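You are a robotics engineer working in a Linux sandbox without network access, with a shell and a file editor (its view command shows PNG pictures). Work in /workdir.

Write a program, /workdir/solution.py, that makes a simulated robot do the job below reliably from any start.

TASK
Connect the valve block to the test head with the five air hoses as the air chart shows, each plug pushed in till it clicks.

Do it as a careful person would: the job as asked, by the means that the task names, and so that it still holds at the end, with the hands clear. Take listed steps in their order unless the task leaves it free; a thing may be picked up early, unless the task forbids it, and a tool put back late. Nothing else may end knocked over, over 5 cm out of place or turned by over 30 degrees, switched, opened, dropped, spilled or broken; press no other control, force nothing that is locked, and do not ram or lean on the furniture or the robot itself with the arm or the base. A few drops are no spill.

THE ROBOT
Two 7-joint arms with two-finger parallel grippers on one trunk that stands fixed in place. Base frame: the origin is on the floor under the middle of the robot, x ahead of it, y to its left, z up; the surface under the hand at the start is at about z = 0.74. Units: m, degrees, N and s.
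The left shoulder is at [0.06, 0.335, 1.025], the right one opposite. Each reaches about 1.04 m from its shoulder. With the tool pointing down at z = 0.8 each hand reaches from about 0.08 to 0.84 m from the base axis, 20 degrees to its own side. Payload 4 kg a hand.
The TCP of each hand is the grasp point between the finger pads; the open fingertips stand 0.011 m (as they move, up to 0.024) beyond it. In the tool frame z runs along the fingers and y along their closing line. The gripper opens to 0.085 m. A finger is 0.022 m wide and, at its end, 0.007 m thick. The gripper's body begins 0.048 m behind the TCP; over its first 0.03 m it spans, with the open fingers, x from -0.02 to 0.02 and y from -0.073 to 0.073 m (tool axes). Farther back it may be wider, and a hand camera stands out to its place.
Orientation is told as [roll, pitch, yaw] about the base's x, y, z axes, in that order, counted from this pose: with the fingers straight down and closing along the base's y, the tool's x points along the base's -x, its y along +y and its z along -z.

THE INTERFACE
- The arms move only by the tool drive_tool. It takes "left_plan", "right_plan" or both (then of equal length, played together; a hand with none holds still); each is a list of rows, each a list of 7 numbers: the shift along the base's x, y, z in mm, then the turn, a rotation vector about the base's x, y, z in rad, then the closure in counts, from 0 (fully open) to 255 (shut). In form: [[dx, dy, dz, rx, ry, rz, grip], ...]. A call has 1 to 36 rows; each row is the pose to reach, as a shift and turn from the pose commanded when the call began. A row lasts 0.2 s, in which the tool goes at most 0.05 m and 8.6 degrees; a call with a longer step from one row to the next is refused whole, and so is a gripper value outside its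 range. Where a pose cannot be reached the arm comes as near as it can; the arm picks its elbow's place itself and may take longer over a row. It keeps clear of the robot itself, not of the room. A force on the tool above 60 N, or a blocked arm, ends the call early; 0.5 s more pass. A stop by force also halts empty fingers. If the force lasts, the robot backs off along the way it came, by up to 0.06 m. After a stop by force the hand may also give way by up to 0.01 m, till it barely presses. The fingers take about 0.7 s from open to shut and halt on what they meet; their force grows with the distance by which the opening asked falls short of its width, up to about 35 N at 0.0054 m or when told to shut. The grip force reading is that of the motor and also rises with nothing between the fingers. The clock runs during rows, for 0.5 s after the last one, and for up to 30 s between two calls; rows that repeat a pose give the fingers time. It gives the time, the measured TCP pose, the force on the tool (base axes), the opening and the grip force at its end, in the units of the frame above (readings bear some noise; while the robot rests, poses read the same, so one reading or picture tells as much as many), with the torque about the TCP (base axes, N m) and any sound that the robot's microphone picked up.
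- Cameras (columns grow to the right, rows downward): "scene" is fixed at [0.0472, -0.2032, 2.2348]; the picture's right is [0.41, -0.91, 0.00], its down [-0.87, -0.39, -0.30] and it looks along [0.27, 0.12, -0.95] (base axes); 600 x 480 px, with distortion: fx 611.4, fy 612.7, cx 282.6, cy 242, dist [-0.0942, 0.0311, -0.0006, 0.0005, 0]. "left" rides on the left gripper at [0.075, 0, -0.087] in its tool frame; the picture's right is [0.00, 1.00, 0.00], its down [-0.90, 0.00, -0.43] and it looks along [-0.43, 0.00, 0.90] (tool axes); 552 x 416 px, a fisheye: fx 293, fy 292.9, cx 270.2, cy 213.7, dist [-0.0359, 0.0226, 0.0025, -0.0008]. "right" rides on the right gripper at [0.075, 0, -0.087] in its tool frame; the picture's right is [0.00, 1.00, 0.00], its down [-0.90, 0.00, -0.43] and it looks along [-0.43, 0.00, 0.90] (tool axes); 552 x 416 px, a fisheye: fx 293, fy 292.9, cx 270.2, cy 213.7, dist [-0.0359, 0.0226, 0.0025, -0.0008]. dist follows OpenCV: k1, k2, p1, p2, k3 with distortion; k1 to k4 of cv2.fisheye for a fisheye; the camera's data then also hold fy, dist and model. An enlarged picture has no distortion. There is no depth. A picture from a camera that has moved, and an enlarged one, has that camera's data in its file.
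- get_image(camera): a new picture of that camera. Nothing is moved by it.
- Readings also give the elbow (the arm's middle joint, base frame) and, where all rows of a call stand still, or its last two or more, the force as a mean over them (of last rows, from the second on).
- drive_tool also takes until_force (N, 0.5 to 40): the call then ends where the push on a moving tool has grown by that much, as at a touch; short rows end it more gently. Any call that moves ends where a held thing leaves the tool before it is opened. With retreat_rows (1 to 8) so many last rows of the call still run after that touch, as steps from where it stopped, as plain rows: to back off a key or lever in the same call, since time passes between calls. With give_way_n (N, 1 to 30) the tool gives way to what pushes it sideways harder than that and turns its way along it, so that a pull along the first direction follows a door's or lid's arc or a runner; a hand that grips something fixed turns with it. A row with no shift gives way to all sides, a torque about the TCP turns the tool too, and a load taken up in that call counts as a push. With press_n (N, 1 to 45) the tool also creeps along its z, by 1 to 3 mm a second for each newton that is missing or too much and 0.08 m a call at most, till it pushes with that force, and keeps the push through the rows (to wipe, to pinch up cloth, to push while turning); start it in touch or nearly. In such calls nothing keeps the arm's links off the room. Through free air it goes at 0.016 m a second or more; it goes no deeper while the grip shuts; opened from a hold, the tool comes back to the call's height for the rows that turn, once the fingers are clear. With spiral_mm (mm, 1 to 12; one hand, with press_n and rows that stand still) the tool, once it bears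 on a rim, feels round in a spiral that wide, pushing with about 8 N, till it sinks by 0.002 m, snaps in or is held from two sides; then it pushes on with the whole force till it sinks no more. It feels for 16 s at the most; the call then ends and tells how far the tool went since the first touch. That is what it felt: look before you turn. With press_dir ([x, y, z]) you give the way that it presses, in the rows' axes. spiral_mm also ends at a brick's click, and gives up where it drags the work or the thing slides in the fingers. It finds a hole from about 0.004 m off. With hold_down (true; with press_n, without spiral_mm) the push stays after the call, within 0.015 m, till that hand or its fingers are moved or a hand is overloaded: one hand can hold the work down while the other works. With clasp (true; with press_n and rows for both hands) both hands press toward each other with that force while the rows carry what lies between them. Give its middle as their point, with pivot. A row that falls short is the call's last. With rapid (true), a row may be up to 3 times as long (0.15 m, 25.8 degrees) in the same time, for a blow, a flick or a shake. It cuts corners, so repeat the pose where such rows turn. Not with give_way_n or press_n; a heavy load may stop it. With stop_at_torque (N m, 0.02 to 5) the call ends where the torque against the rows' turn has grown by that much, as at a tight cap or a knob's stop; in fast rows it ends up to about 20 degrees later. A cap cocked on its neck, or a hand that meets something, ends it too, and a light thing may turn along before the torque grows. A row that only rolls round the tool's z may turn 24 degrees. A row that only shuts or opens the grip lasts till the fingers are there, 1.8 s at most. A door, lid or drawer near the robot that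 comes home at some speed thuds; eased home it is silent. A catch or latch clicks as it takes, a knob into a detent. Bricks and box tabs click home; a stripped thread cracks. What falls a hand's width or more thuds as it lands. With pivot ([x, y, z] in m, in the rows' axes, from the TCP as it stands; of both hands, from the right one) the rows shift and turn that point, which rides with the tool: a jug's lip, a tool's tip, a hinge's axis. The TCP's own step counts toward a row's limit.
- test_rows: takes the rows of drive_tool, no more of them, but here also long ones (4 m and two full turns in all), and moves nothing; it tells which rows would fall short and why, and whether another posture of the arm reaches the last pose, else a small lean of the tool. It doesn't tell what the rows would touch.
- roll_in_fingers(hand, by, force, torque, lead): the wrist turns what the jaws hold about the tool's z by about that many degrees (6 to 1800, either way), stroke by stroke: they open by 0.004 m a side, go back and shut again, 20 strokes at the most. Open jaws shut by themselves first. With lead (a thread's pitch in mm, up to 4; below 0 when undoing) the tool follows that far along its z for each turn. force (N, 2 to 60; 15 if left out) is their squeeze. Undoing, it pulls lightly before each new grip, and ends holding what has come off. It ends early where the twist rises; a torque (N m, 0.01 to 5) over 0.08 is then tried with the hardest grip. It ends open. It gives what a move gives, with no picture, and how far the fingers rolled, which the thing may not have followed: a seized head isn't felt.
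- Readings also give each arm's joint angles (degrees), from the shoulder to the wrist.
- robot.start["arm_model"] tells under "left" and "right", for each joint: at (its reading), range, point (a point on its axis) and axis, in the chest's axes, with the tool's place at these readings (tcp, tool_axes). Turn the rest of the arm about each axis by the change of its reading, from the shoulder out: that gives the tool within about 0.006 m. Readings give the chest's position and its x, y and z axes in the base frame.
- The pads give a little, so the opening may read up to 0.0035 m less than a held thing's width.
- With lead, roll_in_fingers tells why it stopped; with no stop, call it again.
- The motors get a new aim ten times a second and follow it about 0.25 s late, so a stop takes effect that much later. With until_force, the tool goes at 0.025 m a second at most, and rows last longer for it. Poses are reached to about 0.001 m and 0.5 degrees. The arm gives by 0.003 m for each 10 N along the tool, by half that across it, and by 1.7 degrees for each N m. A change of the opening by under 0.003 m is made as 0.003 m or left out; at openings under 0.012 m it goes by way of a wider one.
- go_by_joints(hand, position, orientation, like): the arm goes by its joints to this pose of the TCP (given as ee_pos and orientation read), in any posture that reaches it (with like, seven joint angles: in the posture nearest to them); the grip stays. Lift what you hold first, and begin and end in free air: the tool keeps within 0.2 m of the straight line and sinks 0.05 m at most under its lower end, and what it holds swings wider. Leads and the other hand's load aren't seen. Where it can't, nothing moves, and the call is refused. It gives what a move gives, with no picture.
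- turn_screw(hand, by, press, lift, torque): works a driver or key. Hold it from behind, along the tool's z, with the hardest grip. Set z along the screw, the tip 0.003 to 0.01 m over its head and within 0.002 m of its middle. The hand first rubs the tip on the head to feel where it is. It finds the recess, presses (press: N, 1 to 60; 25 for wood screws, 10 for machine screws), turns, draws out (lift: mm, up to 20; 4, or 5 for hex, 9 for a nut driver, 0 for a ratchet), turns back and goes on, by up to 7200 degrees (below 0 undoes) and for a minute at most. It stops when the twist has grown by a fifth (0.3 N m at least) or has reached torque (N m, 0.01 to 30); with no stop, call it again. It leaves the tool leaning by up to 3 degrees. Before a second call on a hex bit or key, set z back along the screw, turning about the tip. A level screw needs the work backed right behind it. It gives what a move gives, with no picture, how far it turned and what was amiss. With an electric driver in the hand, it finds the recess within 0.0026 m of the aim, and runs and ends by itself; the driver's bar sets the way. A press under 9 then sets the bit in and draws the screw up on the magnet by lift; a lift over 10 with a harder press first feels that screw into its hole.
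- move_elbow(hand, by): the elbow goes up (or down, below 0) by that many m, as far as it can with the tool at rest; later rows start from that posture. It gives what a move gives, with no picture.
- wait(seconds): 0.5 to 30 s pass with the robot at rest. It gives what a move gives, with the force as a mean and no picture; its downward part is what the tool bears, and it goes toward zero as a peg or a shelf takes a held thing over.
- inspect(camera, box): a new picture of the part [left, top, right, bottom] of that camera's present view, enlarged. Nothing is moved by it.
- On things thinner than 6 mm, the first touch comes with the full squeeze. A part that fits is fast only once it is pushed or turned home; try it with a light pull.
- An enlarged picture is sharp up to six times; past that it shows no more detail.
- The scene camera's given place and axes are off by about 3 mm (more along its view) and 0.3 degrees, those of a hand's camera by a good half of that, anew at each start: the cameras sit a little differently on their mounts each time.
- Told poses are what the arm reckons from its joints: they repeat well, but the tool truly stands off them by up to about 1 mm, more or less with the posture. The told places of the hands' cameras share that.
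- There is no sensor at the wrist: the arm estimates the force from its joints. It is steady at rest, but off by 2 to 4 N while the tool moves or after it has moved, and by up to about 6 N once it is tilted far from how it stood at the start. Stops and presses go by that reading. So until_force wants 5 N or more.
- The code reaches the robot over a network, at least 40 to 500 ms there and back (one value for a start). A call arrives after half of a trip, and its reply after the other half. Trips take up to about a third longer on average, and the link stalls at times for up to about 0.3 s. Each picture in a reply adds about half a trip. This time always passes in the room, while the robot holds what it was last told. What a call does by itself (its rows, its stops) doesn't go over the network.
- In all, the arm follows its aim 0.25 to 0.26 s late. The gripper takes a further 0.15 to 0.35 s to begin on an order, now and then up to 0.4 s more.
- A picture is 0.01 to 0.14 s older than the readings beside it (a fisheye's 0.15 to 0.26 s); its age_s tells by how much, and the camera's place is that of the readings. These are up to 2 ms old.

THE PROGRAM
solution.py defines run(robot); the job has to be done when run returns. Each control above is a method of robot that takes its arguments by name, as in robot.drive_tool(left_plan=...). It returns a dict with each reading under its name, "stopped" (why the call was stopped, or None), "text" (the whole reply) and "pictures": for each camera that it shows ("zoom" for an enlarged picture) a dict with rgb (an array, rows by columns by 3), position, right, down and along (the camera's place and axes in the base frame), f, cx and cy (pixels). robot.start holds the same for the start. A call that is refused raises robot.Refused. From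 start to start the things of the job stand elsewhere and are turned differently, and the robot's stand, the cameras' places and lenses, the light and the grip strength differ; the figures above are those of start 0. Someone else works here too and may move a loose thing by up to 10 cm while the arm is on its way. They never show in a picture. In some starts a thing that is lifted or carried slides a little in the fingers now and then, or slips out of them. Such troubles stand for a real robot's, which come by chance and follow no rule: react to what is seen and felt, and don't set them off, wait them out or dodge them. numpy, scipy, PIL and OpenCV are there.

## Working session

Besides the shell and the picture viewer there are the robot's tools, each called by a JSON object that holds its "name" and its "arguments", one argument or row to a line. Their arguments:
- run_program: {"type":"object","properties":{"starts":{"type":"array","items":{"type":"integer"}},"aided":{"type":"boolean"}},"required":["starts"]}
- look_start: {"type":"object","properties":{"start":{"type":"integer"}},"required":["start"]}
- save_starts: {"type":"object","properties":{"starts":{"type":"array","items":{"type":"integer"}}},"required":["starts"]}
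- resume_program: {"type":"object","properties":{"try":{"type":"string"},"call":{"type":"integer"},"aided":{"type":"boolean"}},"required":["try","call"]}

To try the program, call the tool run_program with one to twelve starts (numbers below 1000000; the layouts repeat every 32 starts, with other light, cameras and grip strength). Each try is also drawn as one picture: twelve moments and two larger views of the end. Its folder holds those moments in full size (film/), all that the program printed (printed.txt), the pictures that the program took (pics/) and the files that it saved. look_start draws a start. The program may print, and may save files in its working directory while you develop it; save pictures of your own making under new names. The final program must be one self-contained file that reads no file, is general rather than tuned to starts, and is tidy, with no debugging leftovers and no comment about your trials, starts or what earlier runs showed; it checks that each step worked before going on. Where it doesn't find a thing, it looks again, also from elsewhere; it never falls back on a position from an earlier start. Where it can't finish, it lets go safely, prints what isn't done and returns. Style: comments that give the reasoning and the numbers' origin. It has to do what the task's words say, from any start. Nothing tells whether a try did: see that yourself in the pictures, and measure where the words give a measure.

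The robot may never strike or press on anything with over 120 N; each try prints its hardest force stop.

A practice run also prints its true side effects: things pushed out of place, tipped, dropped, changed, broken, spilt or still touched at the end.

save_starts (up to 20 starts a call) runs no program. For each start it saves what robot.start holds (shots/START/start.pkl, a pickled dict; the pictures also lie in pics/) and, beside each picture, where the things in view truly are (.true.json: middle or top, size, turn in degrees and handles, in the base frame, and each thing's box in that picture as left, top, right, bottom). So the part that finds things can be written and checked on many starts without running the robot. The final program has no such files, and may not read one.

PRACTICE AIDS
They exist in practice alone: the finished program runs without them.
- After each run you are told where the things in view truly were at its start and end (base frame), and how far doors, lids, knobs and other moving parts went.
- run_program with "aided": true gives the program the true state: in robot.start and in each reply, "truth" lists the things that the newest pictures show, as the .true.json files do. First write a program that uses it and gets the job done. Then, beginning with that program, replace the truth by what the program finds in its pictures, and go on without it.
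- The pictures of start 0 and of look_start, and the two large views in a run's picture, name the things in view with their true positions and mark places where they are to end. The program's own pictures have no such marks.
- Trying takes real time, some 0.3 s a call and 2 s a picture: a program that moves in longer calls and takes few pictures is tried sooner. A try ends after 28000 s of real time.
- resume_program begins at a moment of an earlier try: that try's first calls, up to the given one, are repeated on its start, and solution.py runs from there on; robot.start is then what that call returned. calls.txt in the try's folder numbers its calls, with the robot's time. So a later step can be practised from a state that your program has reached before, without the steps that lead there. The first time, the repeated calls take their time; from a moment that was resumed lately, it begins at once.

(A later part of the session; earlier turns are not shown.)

```bash
cd /workdir; cat src/40_plan.py
```

```text
# ======================================================================== where the hands may grip

GRIP_OPENING = 0.024                            # 4 mm to spare on each side of a sleeve
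HOSE_OPENING = 0.017
MOST_LEAN = np.radians(13)                      # with more, the upper pad misses a sleeve's middle
PAD_HALF, FINGER_THICKNESS = 0.011, 0.007
# The nearly shut gripper in slices: height above the fingertips, reach toward the plug's tip,
# reach toward the hose (where the camera stands out), half width.
SLICES = [(0.0, 0.011, 0.011, 0.019), (0.03, 0.011, 0.011, 0.021), (0.041, 0.02, 0.02, 0.033),
          (0.051, 0.02, 0.02, 0.043), (0.072, 0.02, 0.02, 0.06), (0.093, 0.02, 0.02, 0.066),
          (0.099, -0.055, 0.098, 0.023), (0.112, 0.038, 0.038, 0.04), (0.16, 0.047, 0.1, 0.05), (0.22, 0.05, 0.05, 0.05)]
GRIPPER = np.array([[a, b, height] for height, ahead, behind, half in SLICES
                    for a in (ahead, -behind) for b in (-half, 0.0, half)])
# The bench that is free for laying plugs down, from the middle between the two rows of ports.
FRONT_LIMIT, SIDE_LIMIT = -0.285, 0.56


def placed(shape, points, yaws):
    """A shape given as (ahead, leftward[, up]), set at each of the points with each one's yaw."""
    flat = np.multiply.outer(np.exp(1j * np.asarray(yaws)), shape[:, 0] + 1j * shape[:, 1])
    up = shape[:, 2] if shape.shape[1] > 2 else 0.0
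    return np.asarray(points)[..., None, :] + np.stack([flat.real, flat.imag, 0 * flat.real + up], -1)


def fixture_gap(rows, seated, points):
    """Distance of points from the fixtures, their couplers and the seated plugs."""
    gap = np.inf
    for hand, row in rows.items():
        local = row.local(points)
        boxes = [(near, far, 0.0, half, -PORT_HEIGHT, top - PORT_HEIGHT) for near, far, half, top in row.boxes]
        boxes += [(0.0, COUPLER_LENGTH, 0.0, 2 * PORT_PITCH + COUPLER_RADIUS, -COUPLER_RADIUS, COUPLER_RADIUS)]
        boxes += [(-0.045, 0.0, (2 - port) * PORT_PITCH, SLEEVE_RADIUS, -SLEEVE_RADIUS, SLEEVE_RADIUS)
                  for side, port in seated if side == hand]
        for near, far, aside, half, low, high in boxes:
            outside = np.maximum([near, aside - half, low] - local, local - [far, aside + half, high])
            gap = np.minimum(gap, np.linalg.norm(np.maximum(outside, 0), axis=-1))
    return gap


def wrist_room(hand, points, yaws, lean):
    """How far the wrist stays outside the elbow's limit with the fingertips at these points."""
    up = placed(np.array([[0.0, -np.sin(lean), np.cos(lean)]]), np.zeros(3), yaws)[..., 0, :]
    return np.linalg.norm(points + (FINGERTIP + WRIST) * up - SHOULDER * [1, SIDE[hand], 1], axis=-1) - NEAREST


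def outward(hand, yaws):
    """Degrees by which that wrist must turn outward to get to these yaws; it has -20 to 284."""
    return np.degrees(SIDE[hand] * Arms.wrist_yaw(hand, yaws))


def least_lean(hand, point, yaw):
    """The roll about a plug's axis that lets the hand reach it close to its shoulder; None if none does."""
    leans = sorted(np.linspace(-MOST_LEAN, MOST_LEAN, 27), key=abs)
    return next((lean for lean in leans if wrist_room(hand, point, yaw, lean) > 0), None)


def hanging_curve(first, second):
    """About where a hose lies once it joins these two ports: a Bezier loop of its length."""
    t = np.linspace(0, 1, 150)[:, None]
    a, b = (port - [PLUG_END - NIPPLE_END, 0, 0] for port in (first, second))

    def loop(depth):
        return a + (b - a) * t * t * (3 - 2 * t) - 3 * t * (1 - t) * [depth, 0, 0]

    return loop(min(np.arange(0.05, 0.35, 0.005), key=lambda d: abs(arc_lengths(loop(d))[-1] - HOSE_LENGTH)))


# ======================================================================== how a hose follows a hand

# A hose with its plugs is taken as a springy chain that rubs on the bench; places are x + iy.
# Its stiffness (m^2) and friction (per m, and where it touches another hose), in units of a plug's
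# friction, are fitted to pictures of moved hoses.
LINKS, STIFFNESS, HOSE_FRICTION, CROSSING_FRICTION = 14, 0.03, 6.0, 0.4
RAISED = 0.15                                   # this much on each side of a lifting hand rubs less
END = {"left": 0, "right": -1}


def flat(points):
    return np.asarray(points)[..., 0] + 1j * np.asarray(points)[..., 1]


def settle(chains, friction, held=(), places=None):
    """Where the chains come to rest when their held nodes go to these places.

    It is the least sum of bending energy and friction work, found by reweighted least squares.
    """
    lengths, aims = abs(np.diff(chains)), chains.copy()
    aims[:, held] = places
    state = np.column_stack([chains[:, 0].real, chains[:, 0].imag, np.unwrap(np.angle(np.diff(chains)))])
    bends = np.diff(np.eye(LINKS + 2)[2:], axis=0)
    spring, behind = STIFFNESS / lengths.mean() * bends.T @ bends, np.tri(LINKS + 1, LINKS, -1)
    for creep in (0.01, 0.004, 0.002, 0.001, 0.0005, None):
        links = lengths * np.exp(1j * state[:, 2:])
        nodes = flat(state)[:, None] + links @ behind.T
        if creep is None:
            return nodes
        weights = friction / np.maximum(abs(nodes - aims), creep)
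        weights[:, held] = 1e5
        slopes = np.concatenate([np.broadcast_to([1, 1j], (*nodes.shape, 2)), 1j * links[:, None] * behind], -1)
        weighted = (slopes.conj() * weights[..., None]).transpose(0, 2, 1)
        pull = (weighted @ (nodes - aims)[..., None]).real + (state @ spring)[..., None]
        state = state - np.linalg.solve((weighted @ slopes).real + spring, pull)[..., 0]


def beside(chains, points):
    """For each chain and point: the signed distance (NaN beyond the ends), and the nearest node."""
    nearest = abs(points[:, None] - chains[:, None]).argmin(-1)
    way = np.take_along_axis(np.gradient(chains, axis=-1), nearest, -1)
    local = (points - np.take_along_axis(chains, nearest, -1)) / way * abs(way)
    beyond = ((nearest == 0) & (local.real < -0.03)) | ((nearest == LINKS) & (local.real > 0.03))
    return np.where(beyond, np.nan, local.imag), nearest


# ======================================================================== what to do next

Grip = namedtuple("Grip", "cost hand point yaw lean opening")
Shift = namedtuple("Shift", "gain colour grip move turn outcome")


def lacking(room, doubt):
    """How likely (0 to 1) there is no room, when it is known to within this doubt."""
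    return ramp(room, doubt, -0.5 * doubt)


class Layout:
    """One survey of the bench, what is in the way there, and what would clear it.

    A connected hose hangs as a loop that fences in what lies under it, so plugs that are hard to
    get at are best moved before that. The measure is 'trouble': about 1 for each plug that can't
    be taken at its turn, in the best order of connecting.
    """

    def __init__(self, bench, rows, chart, seated):
        self.bench, self.rows, self.seated = bench, rows, seated
        self.floor = bench.z - 0.006
        self.loops, self.hoses, self.plugs, self.chains, self.unseen, self.connected = {}, {}, {}, {}, [], []
        for colour, ports in chart.items():
            places = {hand: rows[hand].ports[ports[hand]] for hand in HANDS}
            self.loops[colour] = hanging_curve(*places.values())
            fixed = {hand: place for hand, place in places.items() if (hand, ports[hand]) in seated}
            if len(fixed) == 2:
                self.connected.append(colour)
            elif hose := bench.trace(colour, *fixed.values()):
                self.add(hose, fixed)
            else:
                self.unseen.append(colour)
        self.loose = list(self.hoses)
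        self.rooms = {colour: self.distances(bench.maps[colour] > 0.5) for colour in self.loose}
        self.hanging_room = self.distances(bench.hanging | (sum(bench.maps[c] for c in self.unseen) > 0.5))
        self.free = {colour: np.min([self.hanging_room, *(self.rooms[c] for c in self.loose if c != colour)], 0)
                     for colour in self.loose}
        self.clutter_room = self.distances(bench.clutter)
        self.under = {(a, b): a != b and bench.lies_under(self.hoses[a], self.hoses[b])
                      for a in self.loose for b in self.loose}
        self.orders = np.array(list(permutations(range(len(self.loose)))))
        self.costs = np.zeros((len(self.loose),) * 2)
        for k, colour in enumerate(self.loose):
            self.costs[k], self.costs[:, k] = (c[0] for c in self.costs_of(colour, self.chains[colour][None], 0.0))

    def add(self, hose, fixed):
        """Notes a traced hose, whose seated end (if any) is its last, from its left end to its right."""
        if "left" in fixed or (not fixed and hose.curve[-1, 1] > hose.curve[0, 1]):
            hose = Hose(hose.colour, hose.curve[::-1], hose.plugs[::-1])
        plugs = {hand: hose.plugs[END[hand]] for hand in HANDS if hand not in fixed}
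        ends = {hand: flat(place) - (GRIP_AT - NIPPLE_END) for hand, place in fixed.items()}
        hidden = max(HOSE_LENGTH - arc_lengths(hose.curve)[-1], 0) / max(list(plugs.values()).count(None), 1)
        for hand, plug in plugs.items():
            # A hidden plug lies straight on from where its hose is last seen.
            curve = hose.curve[::int(SIDE[hand])]
            ends[hand] = flat(plug.point if plug else curve[0] + (hidden + PLUG_END - GRIP_AT) * unit(curve[0] - curve[10]))
        line = np.r_[ends["left"], flat(hose.curve), ends["right"]]
        run = np.r_[0, np.cumsum(abs(np.diff(line)))]
        self.chains[hose.colour] = np.interp(np.linspace(0, run[-1], LINKS + 1), run, line)
        self.hoses[hose.colour], self.plugs[hose.colour] = hose, plugs

    # ---- room for the hands ----

    def distances(self, taken):
        """Each cell's distance from those that are taken, or from the map's far edge."""
        return ndimage.distance_transform_edt(np.pad(~taken[:-1], ((0, 1), (0, 0)))) * self.bench.STEP

    def on_bench(self, places):
        return np.stack([np.real(places), np.imag(places), np.full(np.shape(places), self.floor)], -1)

    def finger_room(self, distances, places, yaws, opening=GRIP_OPENING):
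        """Least distance (by that map) from where the fingers come down and close, less a millimetre."""
        inner = SLEEVE_RADIUS if opening == GRIP_OPENING else HOSE_RADIUS
        across = np.linspace(inner + 0.002, opening / 2 + FINGER_THICKNESS, 4)
        shape = grid(np.linspace(-PAD_HALF, PAD_HALF, 5), np.r_[-across, across])
        distances = distances[self.bench.cell(placed(shape, self.on_bench(places), yaws))]
        # Below zero it counts how much of the footprint is taken, to tell bad from worse.
        return distances.min(-1) - 0.001 - 0.01 * np.mean(distances == 0, -1)

    def body_room(self, places, yaws):
        """Least distance, less 4 mm, of the gripper from fixtures and other bulky things."""
        points = self.on_bench(places)
        gap = fixture_gap(self.rows, self.seated, placed(GRIPPER, points, yaws)).min(-1)
        behind = self.bench.middle[0] + 0.02 - points[..., 0]       # chart and bin stand behind the ports
        return np.minimum(np.minimum(gap, behind), self.clutter_room[self.bench.cell(points)] - 0.05) - 0.004

    def loop_gap(self, colour, places):
        """How far places lie outside the loop that this hose makes once connected; below 0 inside."""
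        loop = flat(self.loops[colour][::4])
        nearest = loop[abs(places[..., None] - loop).argmin(-1)]
        return np.copysign(abs(places - nearest), ((places - nearest) / (nearest - loop.mean())).real)

    def plug_rooms(self, colour, hand, chains):
        """For that plug with its hose lying as these chains: its places and yaws, the room that
        the fixtures, the loops and the arm's limits leave, and the room from each loose hose."""
        end, plug = END[hand], self.plugs[colour][hand]
        places, now = chains[:, end], self.chains[colour]
        yaws = np.angle(places - chains[:, end + int(SIDE[hand])])
        if plug:
            yaws += plug.yaw - np.angle(now[end] - now[end + int(SIDE[hand])])
        points = self.on_bench(places)
        rooms = [self.body_room(places, yaws), self.finger_room(self.hanging_room, places, yaws),
                 np.maximum(*(wrist_room(hand, points, yaws, lean) for lean in (-MOST_LEAN, MOST_LEAN))),
                 0.001 * (110 - abs(outward(hand, yaws) - 90))]
        if plug is None:
            rooms.append(abs(places - now[end]) - 0.04)
        if len(self.plugs[colour]) == 2:                            # both hands work at once
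            rooms.append((chains[:, 0] - chains[:, -1]).imag - 0.27)
        return places, yaws, np.min(rooms, 0), {other: self.finger_room(distances, places, yaws)
                                                for other, distances in self.rooms.items() if other != colour}

    def can_take(self, colour):
        """Whether this hose's loose plugs can be gripped cleanly as they lie."""
        rooms = [self.plug_rooms(colour, hand, self.chains[colour][None])[2:] for hand in self.plugs[colour]]
        return all(min([own, *others.values()]) > 0 for own, others in rooms)

    # ---- the order of connecting ----

    def costs_of(self, colour, chains, travel):
        """With this hose lying as each of the chains (after a hand's travel): the trouble if it is
        connected before each loose hose, and if after it. Its own place holds what no order helps."""
        k = self.loose.index(colour)
        before, after = np.zeros((2, len(chains), len(self.loose)))
        others = [(j, other) for j, other in enumerate(self.loose) if j != k]
        # A hose is mapped to 1 mm; five of six forecasts for a moved one hold to within this doubt.
        doubt = 0.007 + 0.08 * travel if np.any(travel) else 0.001
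        for hand in self.plugs[colour]:
            places, yaws, own, rooms = self.plug_rooms(colour, hand, chains)
            # The deeper a plug lies in front of a fixture, the more moves it takes to get it out.
            offset = places - flat(self.bench.middle)
            depth = np.clip(np.minimum(offset.real + 0.07, 0.29 - abs(offset.imag)), 0, 0.1)
            before[:, k] += lacking(own, doubt) * (1 + 4 * depth)
            for other in self.connected:
                before[:, k] += 0.15 * lacking(self.loop_gap(other, places), doubt)
            for j, other in others:
                before[:, j] += 0.8 * lacking(rooms[other], doubt)
                # Loops hang within 15 mm of their forecast, and the fingers need 15 more.
                after[:, j] += 0.7 * lacking(self.loop_gap(other, places) - 0.025, doubt + 0.015)
        after[:, k] = before[:, k]
        # Points 5 mm apart along the hose and its plugs, with its radius there.
        shares = np.linspace(-0.75, LINKS + 0.75, 125)
        link = np.clip(shares.astype(int), 0, LINKS - 1)
        line = chains[:, link] + (shares - link) * np.diff(chains)[:, link]
        radius = np.where(abs(shares - LINKS / 2) > LINKS / 2 - 0.3, SLEEVE_RADIUS, HOSE_RADIUS)
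        for j, other in others:
            # A hose that is drawn from under another one takes that along; all else equal, far ones go first.
            nearer = self.chains[other].real.mean() - chains.real.mean(-1)
            before[:, j] += 0.4 * self.under[colour, other] + 0.3 * np.maximum(nearer, 0)
            after[:, j] += 0.4 * self.under[other, colour] + 0.3 * np.maximum(-nearer, 0)
            for hand in self.plugs[other]:
                place, yaw, _, rooms = self.plug_rooms(other, hand, self.chains[other][None])
                before[:, j] += 0.7 * lacking(self.loop_gap(colour, place) - 0.025, 0.016)
                local = (line - place) * np.exp(-1j * yaw)
                room = np.maximum(abs(local.real) - PAD_HALF, abs(local.imag) - GRIP_OPENING / 2 - FINGER_THICKNESS)
                room = (room - radius).min(-1) - 0.001 if np.any(travel) else rooms[colour]
                after[:, j] += 0.8 * lacking(room, doubt)
        return before, after

    def troubles(self, costs):
        """The trouble of each order, given the costs of each hose going before each other one."""
        turn = np.argsort(self.orders)
        return np.einsum("...ab,oab->...o", costs, turn[:, :, None] <= turn[:, None])

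    def next_hose(self, setbacks):
        """The hose that is best connected now; None if none can be taken."""
        troubles = self.troubles(self.costs)
        ready = [(troubles[self.orders[:, 0] == k].min() + 0.15 * setbacks[colour] + len(self.plugs[colour]), colour)
                 for k, colour in enumerate(self.loose) if self.can_take(colour)]
        return min(ready)[1] if ready else None

    # ---- moving a hose aside ----

    def grips(self, colour, tried):
        """The best place to grip each link of this hose. Earlier grips ('tried') count against it."""
        chain, curve = self.chains[colour], flat(self.hoses[colour].curve)
        options = [(flat(plug.point), plug.yaw, GRIP_OPENING) for plug in self.plugs[colour].values() if plug]
        options += [(curve[i], np.angle(curve[i + 4] - curve[i - 4]), HOSE_OPENING) for i in range(6, len(curve) - 6, 2)]
        best = {}
        for place, along, opening in options:
            link, point = int(abs(chain[1:] + chain[:-1] - 2 * place).argmin()), self.on_bench(place)
            hand = HANDS[2 * link >= LINKS]
            room = self.finger_room(self.free[colour], place, along, opening)
            # Fingers that stand on a neighbour still reach a plug, but not a thin hose.
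            cost = (0.15 * ramp(room, 0.004, 0.0) + (60 if opening == GRIP_OPENING else 300) * max(-room, 0)
                    + 0.5 * (self.bench.maps[colour][self.bench.cell(point)] < 0.5)
                    + sum(0.3 if abs(place - other) < 0.02 else 0.1 for other in tried))
            for yaw in sorted((along, along + np.pi), key=lambda y: abs(outward(hand, y) - 90)):
                lean = least_lean(hand, point, yaw)
                if lean is None or (lean and opening == HOSE_OPENING) or abs(outward(hand, yaw) - 132) > 152:
                    continue
                if self.body_room(place, yaw) > 0 and (link not in best or cost < best[link].cost):
                    best[link] = Grip(cost, hand, point, yaw, lean, opening)
        return best

    def swept(self, colour, chains, place):
        """The area (m^2) through which this hose, lifted at that place, would push other hoses."""
        now, area = self.chains[colour], np.zeros(len(chains))
        for other in self.loose:
            if other != colour and not self.under[other, colour]:   # it rides over those below it
                (start,), (nearest,) = beside(now[None], self.chains[other])
                pushed = -beside(chains, self.chains[other])[0] * np.sign(start) + 2 * HOSE_RADIUS
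                low = 1.0 if self.under[colour, other] else ramp(abs(now[nearest] - place), 0.03, RAISED)
                area += np.nansum(np.maximum(pushed, 0) * low, -1) * HOSE_LENGTH / LINKS
        return area

    def shifts(self, colour, link, grip, caution):
        """Tries straight moves from this grip in steps of 2 cm, and returns the best as a Shift."""
        now, hand, place = self.chains[colour], grip.hand, flat(grip.point)
        bearings = np.radians([0, 15, 30, 55, 90, 125, 150, 165])
        bearings, rates = grid(np.r_[bearings, bearings + np.pi], np.radians([-4, 0, 4])).T
        steps = np.arange(1, 12)[:, None]
        moves, turns = 0.02 * steps * np.exp(1j * (grip.yaw + bearings)), steps * rates
        friction = np.r_[1.0, np.full(LINKS - 1, HOSE_FRICTION * HOSE_LENGTH / LINKS), 1.0]
        friction += CROSSING_FRICTION * (self.free[colour][self.bench.cell(self.on_bench(now))] < 0.009)
        anchors = [END[side] for side in HANDS if side not in self.plugs[colour]]
        friction[anchors] = 1000.0
        lifted, held = friction * np.clip(abs(now - place) / RAISED, 0.05, 1.0) ** 2, [link, link + 1]
        chains, outcomes = np.tile(now, (len(rates), 1)), []
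        for move, turn in zip(moves, turns):
            chains = settle(chains, lifted, held, (place + move)[:, None] + np.outer(np.exp(1j * turn), now[held] - place))
            outcomes.append(settle(chains, friction))
        outcomes = np.array(outcomes)

        points, yaws = self.on_bench(place + moves), grip.yaw + turns
        # Fingers that cross a connected hose drag it along and pull its plug out.
        clearance = min(0.022, self.hanging_room[self.bench.cell(grip.point)] - 0.003)
        allowed = ((self.body_room(place + moves, yaws) > -0.001) & (self.hanging_room[self.bench.cell(points)] > clearance)
                   & (wrist_room(hand, points, yaws, grip.lean) > -0.002) & (SIDE[hand] * (points - self.bench.middle)[..., 1] > -0.2)
                   & (abs(outward(hand, grip.yaw) + SIDE[hand] * np.degrees(turns) - 132) < 152))
        for anchor in anchors:
            allowed &= abs(place + moves - now[anchor]) < abs(anchor % (LINKS + 1) - link) * HOSE_LENGTH / LINKS - 0.04
        offsets, start = outcomes - flat(self.bench.middle), now - flat(self.bench.middle)
        allowed &= np.all((offsets.real > np.minimum(FRONT_LIMIT, start.real - 0.005))
                          & (abs(offsets.imag) < np.maximum(SIDE_LIMIT, abs(start.imag) + 0.005)), -1)
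        # A plug that slides on the bench shoves what it runs into, or is turned aside by it.
        bumps = np.zeros(moves.shape)
        for end in (END[side] for side in self.plugs[colour]):
            if abs(now[end] - place) > 0.05:
                path = np.concatenate([np.full((1, len(rates)), now[end]), outcomes[..., end]])
                tips = self.on_bench(path + np.diff(path, axis=0, prepend=path[:1]) / -2)
                for other in self.rooms.keys() - {colour}:
                    near = self.rooms[other][self.bench.cell(tips)] < 0.01
                    bumps += (0.1 if self.under[other, colour] else 0.25) * np.maximum.accumulate(near[1:] & ~near[:-1])
                bumps += 0.25 * np.maximum.accumulate(fixture_gap(self.rows, self.seated, tips[1:] + 0.005 * UP) < 0.015)
        allowed = np.logical_and.accumulate(allowed)
        if not allowed.any():
            return None
        moves, turns, outcomes = moves[allowed], turns[allowed], outcomes[allowed]
        k, costs = self.loose.index(colour), np.tile(self.costs, (len(moves), 1, 1))
        costs[:, k], costs[:, :, k] = self.costs_of(colour, outcomes, abs(moves))
        risks = 0.6 * abs(moves) + bumps[allowed] + 150 * self.swept(colour, outcomes, place)
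        gains = self.troubles(self.costs).min() - self.troubles(costs).min(-1) - grip.cost - caution * risks
        best = gains.argmax()
        return Shift(gains[best], colour, grip, self.on_bench(moves[best]) * [1, 1, 0], turns[best], outcomes[best])

    def best_shift(self, tried, caution=1.0):
        """The Shift that lessens the trouble most for its risk; None if nothing can be moved."""
        # Only hoses that have a part in the best order's trouble are worth moving.
        turn = np.argsort(self.orders[self.troubles(self.costs).argmin()])
        costs = self.costs * (turn[:, None] <= turn)
        parts = np.maximum(costs.max(0), costs.max(1))
        shifts = [self.shifts(colour, link, grip, caution) for colour, part in zip(self.loose, parts) if part > 0.25
                  for link, grip in self.grips(colour, tried[colour]).items()]
        return max(filter(None, shifts), key=lambda shift: shift.gain, default=None)
```

```bash
cd /workdir; cat src/50_arms.py; cat dev/exp_fault.py; cat dev/rec.py
```

```text
# ======================================================================== motion

class Pose:
    """A tool pose: TCP, yaw (rad, not wrapped), then pitch and roll in the yawed frame."""

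    def __init__(self, position, yaw=0.0, pitch=0.0, roll=0.0):
        self.position = np.array(position, float)
        self.angles = np.array([yaw, pitch, roll], float)

    @property
    def rotation(self):
        return Rotation.from_euler("ZYX", self.angles)

    @property
    def axes(self):
        return self.rotation.as_matrix() @ TOOL_DOWN

    def moved(self, shift):
        return Pose(self.position + shift, *self.angles)

    def at_height(self, z):
        return self.moved((z - self.position[2]) * UP)

    def backed(self, distance):
        """Drawn back along the fingers."""
        return self.moved(self.rotation.apply(distance * UP))

    def turned(self, angles, pivot):
        """With these changes of yaw, pitch and roll, turned about that point."""
        turn = Pose(pivot, *(self.angles + angles))
        return turn.moved((turn.rotation * self.rotation.inv()).apply(self.position - pivot))

    def toward(self, other, share):
        return Pose(self.position + share * (other.position - self.position),
                    *(self.angles + share * (other.angles - self.angles)))


class Setback(Exception):
    """A step didn't work out; the hands are freed and the bench is surveyed anew."""


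class Arms:
    """Moves the hands by absolute poses and keeps the latest readings."""

    MAX_ROWS = 36

    def __init__(self, robot):
        self.robot = robot
        self.reading = robot.start
        self.grip = {hand: OPEN for hand in HANDS}
        self.clicks = 0
        self.offset, self.mount, self.balance = {}, {}, {}
        for hand in HANDS:
            picture = robot.start["pictures"][hand]
            # Camera places and TCP readings differ by a small fixed shift; work in the TCP's frame.
            self.offset[hand] = View(picture).tcp - self.pose(hand).position
            self.mount[hand], self.balance[hand] = MOUNT, np.ones(3)

    def pose(self, hand):
        rotation = Rotation.from_euler("xyz", self.reading[hand + "_orientation"], degrees=True)
        yaw, pitch, roll = rotation.as_euler("ZYX")
        return Pose(self.reading[hand + "_ee_pos"], self.wrist_yaw(hand, yaw), pitch, roll)

    @staticmethod
    def wrist_yaw(hand, yaw):
        """The yaw as this wrist gets there: it turns 300 degrees outward, but only 30 inward."""
        return SIDE[hand] * ((SIDE[hand] * yaw + np.pi / 4) % (2 * np.pi) - np.pi / 4)

    def width(self, hand):
        return self.reading[hand + "_width"]

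    def ask(self, control, **arguments):
        try:
            reply = getattr(self.robot, control)(**arguments)
        except self.robot.Refused as refusal:
            raise Setback(f"{control} was refused: {refusal}") from refusal
        self.clicks += str(reply.get("heard")).count("snap")
        return reply

    def call(self, control, **arguments):
        self.reading = self.ask(control, **arguments)
        return self.reading

    def rows(self, hand, poses):
        """drive_tool rows for these poses, counted from where the tool is now."""
        now = self.pose(hand)
        return [[*map(float, 1000 * (p.position - now.position)),
                 *map(float, (p.rotation * now.rotation.inv()).as_rotvec()), self.grip[hand]] for p in poses]

    def move(self, paths, step=0.04, **options):
        """Takes each hand through its waypoints (as many for each); raises if it doesn't get there."""
        tracks = {hand: [self.pose(hand)] for hand in paths}
        for leg in zip(*paths.values()):
            starts = [tracks[hand][-1] for hand in paths]
            count = 1 + int(max(max(np.linalg.norm(b.position - a.position) / step,
                                    np.linalg.norm(b.angles - a.angles) / np.radians(7.5))
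                                for a, b in zip(starts, leg)))
            for hand, a, b in zip(paths, starts, leg):
                tracks[hand] += [a.toward(b, k / count) for k in range(1, count + 1)]
        # The last pose is repeated so that readings and pictures show the arm at rest.
        tracks = {hand: track[1:] + track[-1:] for hand, track in tracks.items()}
        total = len(next(iter(tracks.values())))
        self.keep_apart([tracks.get(hand, [self.pose(hand)] * total) for hand in HANDS])
        # A row's turn is a rotation vector, so a call must stay well under half a turn.
        first = 0
        while first < total:
            last = first + 1
            while last < min(total, first + self.MAX_ROWS) and all(
                    abs(track[last].angles[0] - track[first].angles[0]) < 2.5 for track in tracks.values()):
                last += 1
            plans = {hand + "_plan": self.rows(hand, track[first:last]) for hand, track in tracks.items()}
            if self.call("drive_tool", **plans, **options)["stopped"]:
                raise Setback(self.reading["stopped"])
            first = last
        for hand, track in tracks.items():
            now, goal = self.pose(hand), track[-1]
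            if (np.linalg.norm(now.position - goal.position) > 0.008
                    or (now.rotation * goal.rotation.inv()).magnitude() > np.radians(4)):
                raise Setback(f"the {hand} hand fell short of {goal.position.round(3)}")

    def keep_apart(self, tracks):
        """The robot doesn't keep its two grippers off each other, so refuse what brings them together."""
        def gap(poses):
            left, right = (p.position + p.rotation.apply(GRIPPER - FINGERTIP * UP) for p in poses)
            return np.linalg.norm(left[:, None] - right, axis=-1).min()

        allowed = min(0.04, gap([self.pose(hand) for hand in HANDS]) - 0.002)
        if any(gap(poses) < allowed for poses in zip(*tracks)):
            raise Setback("the hands would meet")

    def relax(self, hand):
        """Gives way until the hand no longer presses, so that it stands where it is told to."""
        for _ in range(4):
            force = np.array(self.reading[hand + "_force"])
            if np.linalg.norm(force) < 6:               # readings are off by up to 4 N
                break
            # Pressing level, the arm stands off its aim by about half a millimetre per newton.
            self.call("drive_tool", **{hand + "_plan": [[*(0.5 * force).tolist(), 0, 0, 0, self.grip[hand]]] * 2})

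    def set_grip(self, values):
        self.grip.update(values)
        self.call("drive_tool", **{hand + "_plan": [[0, 0, 0, 0, 0, 0, value]] * 2 for hand, value in values.items()})

    def view(self, hand, picture):
        return View(picture, self.offset[hand], self.mount[hand], self.balance[hand])

    def look(self, hand):
        return self.view(hand, self.ask("get_image", camera=hand)["pictures"][hand])

    def enlarge(self, hand, middle, half):
        """An enlarged picture round that pixel, 'half' pixels to each side if the frame allows."""
        height, width = self.robot.start["pictures"][hand]["rgb"].shape[:2]
        half = np.minimum(half, [width / 2, height / 2])
        middle = np.clip(middle, half, [width, height] - half)
        box = [int(v) for v in (*(middle - half), *(middle + half))]
        return self.view(hand, self.ask("inspect", camera=hand, box=box)["pictures"]["zoom"])

    def look_at(self, hand, point, half):
        pose = self.pose(hand)
        right, down, along = View.IN_TOOL @ pose.axes.T
        expected = dict(self.robot.start["pictures"][hand], right=right, down=down, along=along,
                        position=pose.position + pose.axes @ MOUNT + self.offset[hand])
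        return self.enlarge(hand, self.view(hand, expected).project(point), half)

_rng=np.random.default_rng()
Job.MAX_ROUNDS=40
PLAN={'drop':{(int(_rng.integers(1,5)),'left'),(int(_rng.integers(2,5)),'right')},'pull':['proud','gone']}
_mh=Job.measure_hold
def measure_hold(self,colour,hand,hold):
    done=5-len(dict(self.missing()))
    if (done,hand) in PLAN['drop']:
        PLAN['drop'].discard((done,hand)); note('FAULT drop',colour,hand)
        self.arms.set_grip({hand:counts(0.03)}); self.arms.call('wait',seconds=1); self.arms.set_grip({hand:SHUT})
    return _mh(self,colour,hand,hold)
_cs=Job.check_seats
def check_seats(self):
    while PLAN['pull']:
        kind=PLAN['pull'].pop(); colour=COLOURS[_rng.integers(5)]; hand='left' if kind=='proud' else 'right'
        if _rng.random()<0.5: hand='right' if hand=='left' else 'left'
        note('FAULT',kind,colour,hand); row=self.rows[hand]; a=self.arms
        pose=Pose(self.port(colour,hand)-(GRIP_AT-NIPPLE_END)*row.inward+0.0175*UP,row.yaw)
        self.approach({hand:pose.at_height(self.height(hand,self.TRAVEL))})
        try:
            self.take({hand:pose},GRIP_OPENING)
            a.move({hand:[a.pose(hand).moved(-0.02*row.inward)]},step=0.004)
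            if kind=='proud': a.move({hand:[pose.moved(-0.005*row.inward)]},step=0.004,until_force=8)
        except Setback as e: note('fault failed',e)
        self.let_go([hand])
    _cs(self)
Job.measure_hold=measure_hold; Job.check_seats=check_seats


# ---------------- development only ----------------
import pickle as _pk, time as _time, traceback as _tb
class Recorder:
    def __init__(s, robot):
        s._r = robot; s.start = robot.start; s.Refused = robot.Refused; s.tag = ''
        s._f = open('log.pkl', 'wb'); s._put('start', {}, robot.start); s.n = 0
    def _put(s, name, kw, rep):
        rep = dict(rep)
        if rep.get('pictures'):
            rep['pictures'] = {k: {**p, 'rgb': cv2.imencode('.png', np.ascontiguousarray(p['rgb']))[1]} for k, p in rep['pictures'].items()}
        _pk.dump((name, kw, rep, s.tag), s._f); s._f.flush()
    def __getattr__(s, name):
        f = getattr(s._r, name)
        def g(**kw):
            try:
                rep = f(**kw)
            except s.Refused as e:
                s._put(name, kw, {'refused': str(e)}); raise
            s.n += 1; s._put(name, kw, rep); s.last = rep
            return rep
        return g
_run = run
def run(robot):
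    np.set_printoptions(precision=4, suppress=True, linewidth=200)
    t = _time.process_time()
    _run(Recorder(robot))
    print('cpu', round(_time.process_time() - t, 1))
_ROBOT=[None]
_Rec=Recorder
class Recorder(_Rec):
    def __init__(s,robot): _Rec.__init__(s,robot); _ROBOT[0]=s
Job.MAX_ROUNDS=34
def note(*a, layout=None, shift=None):
    r=_ROBOT[0]
    txt=' '.join(np.array2string(x,precision=1) if isinstance(x,np.ndarray) else '%.3g'%x if isinstance(x,float) else 'shift %s %s g%.2f at %s yaw %.0f by %s turn %.0f o%.0f'%(x.colour,x.grip.hand,x.gain,x.grip.point[:2].round(3),np.degrees(x.grip.yaw),x.move[:2].round(3),np.degrees(x.turn),1000*x.grip.opening) if isinstance(x,Shift) else str(x) for x in a)
    with open('notes.txt','a') as f: f.write(f'[{r.n}] {txt}\n')
    if layout is not None:
        M=layout.bench; PAL={'red':(0,0,255),'yellow':(0,220,255),'green':(0,200,0),'blue':(255,120,0),'white':(255,255,255)}
        im=np.zeros(M.seen.shape+(3,),np.float32); im[M.seen]=70; im[M.clutter]=(90,0,90)
        for c in COLOURS: im=im*(1-M.maps[c][...,None])+M.maps[c][...,None]*np.array(PAL[c])
        im=im.astype(np.uint8); im[M.hanging&(im.max(-1)<100)]=(110,110,30)
        px=lambda p:tuple(int(v) for v in M.cell(p)[::-1])
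        for h in layout.hoses.values():
            im[M.cell(h.curve)]=0
            for p in h.plugs:
                if p: cv2.line(im,px(p.at(0.046)),px(p.at(-0.01)),(255,0,255),1)
        if shift:
            pts=np.array([px(layout.on_bench(z)) for z in shift.outcome]); cv2.polylines(im,[pts],False,PAL[shift.colour],1)
            for e in (0,-1): cv2.circle(im,tuple(map(int,pts[e])),6,PAL[shift.colour],1)
            cv2.arrowedLine(im,px(shift.grip.point),px(shift.grip.point+shift.move),(255,0,255),2)
        im=im[::-1,::-1][35:290,50:-50].copy(); cv2.putText(im,f'{r.n} {txt}'[:48],(5,20),0,0.6,(255,255,0),1); cv2.imwrite('map_%03d.png'%r.n,im)
        _pk.dump((layout.chains,shift and (shift.colour,flat(shift.grip.point),flat(shift.move),shift.turn,shift.grip.opening,shift.outcome)),open('chains_%03d.pkl'%r.n,'wb'))
_print=print
def print(*a):
    if _ROBOT[0] is not None: note('PRINT',*a)
    _print(*a)

def true_hold(colour,pose):
    P=[t for t in _ROBOT[0].last.get('truth',[]) if t['name']==colour+' hose plug']
    P=sorted(P,key=lambda t:np.linalg.norm(np.array(t['centre'])-pose.position))[:1]
    return ' '.join('%s tilt %.0f yaw %s'%(np.round(1000*pose.rotation.inv().apply(np.array(t['centre'])-pose.position),1),t.get('tilt',0)-90+np.degrees(pose.angles[1]),t['yaw']) for t in P)
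```

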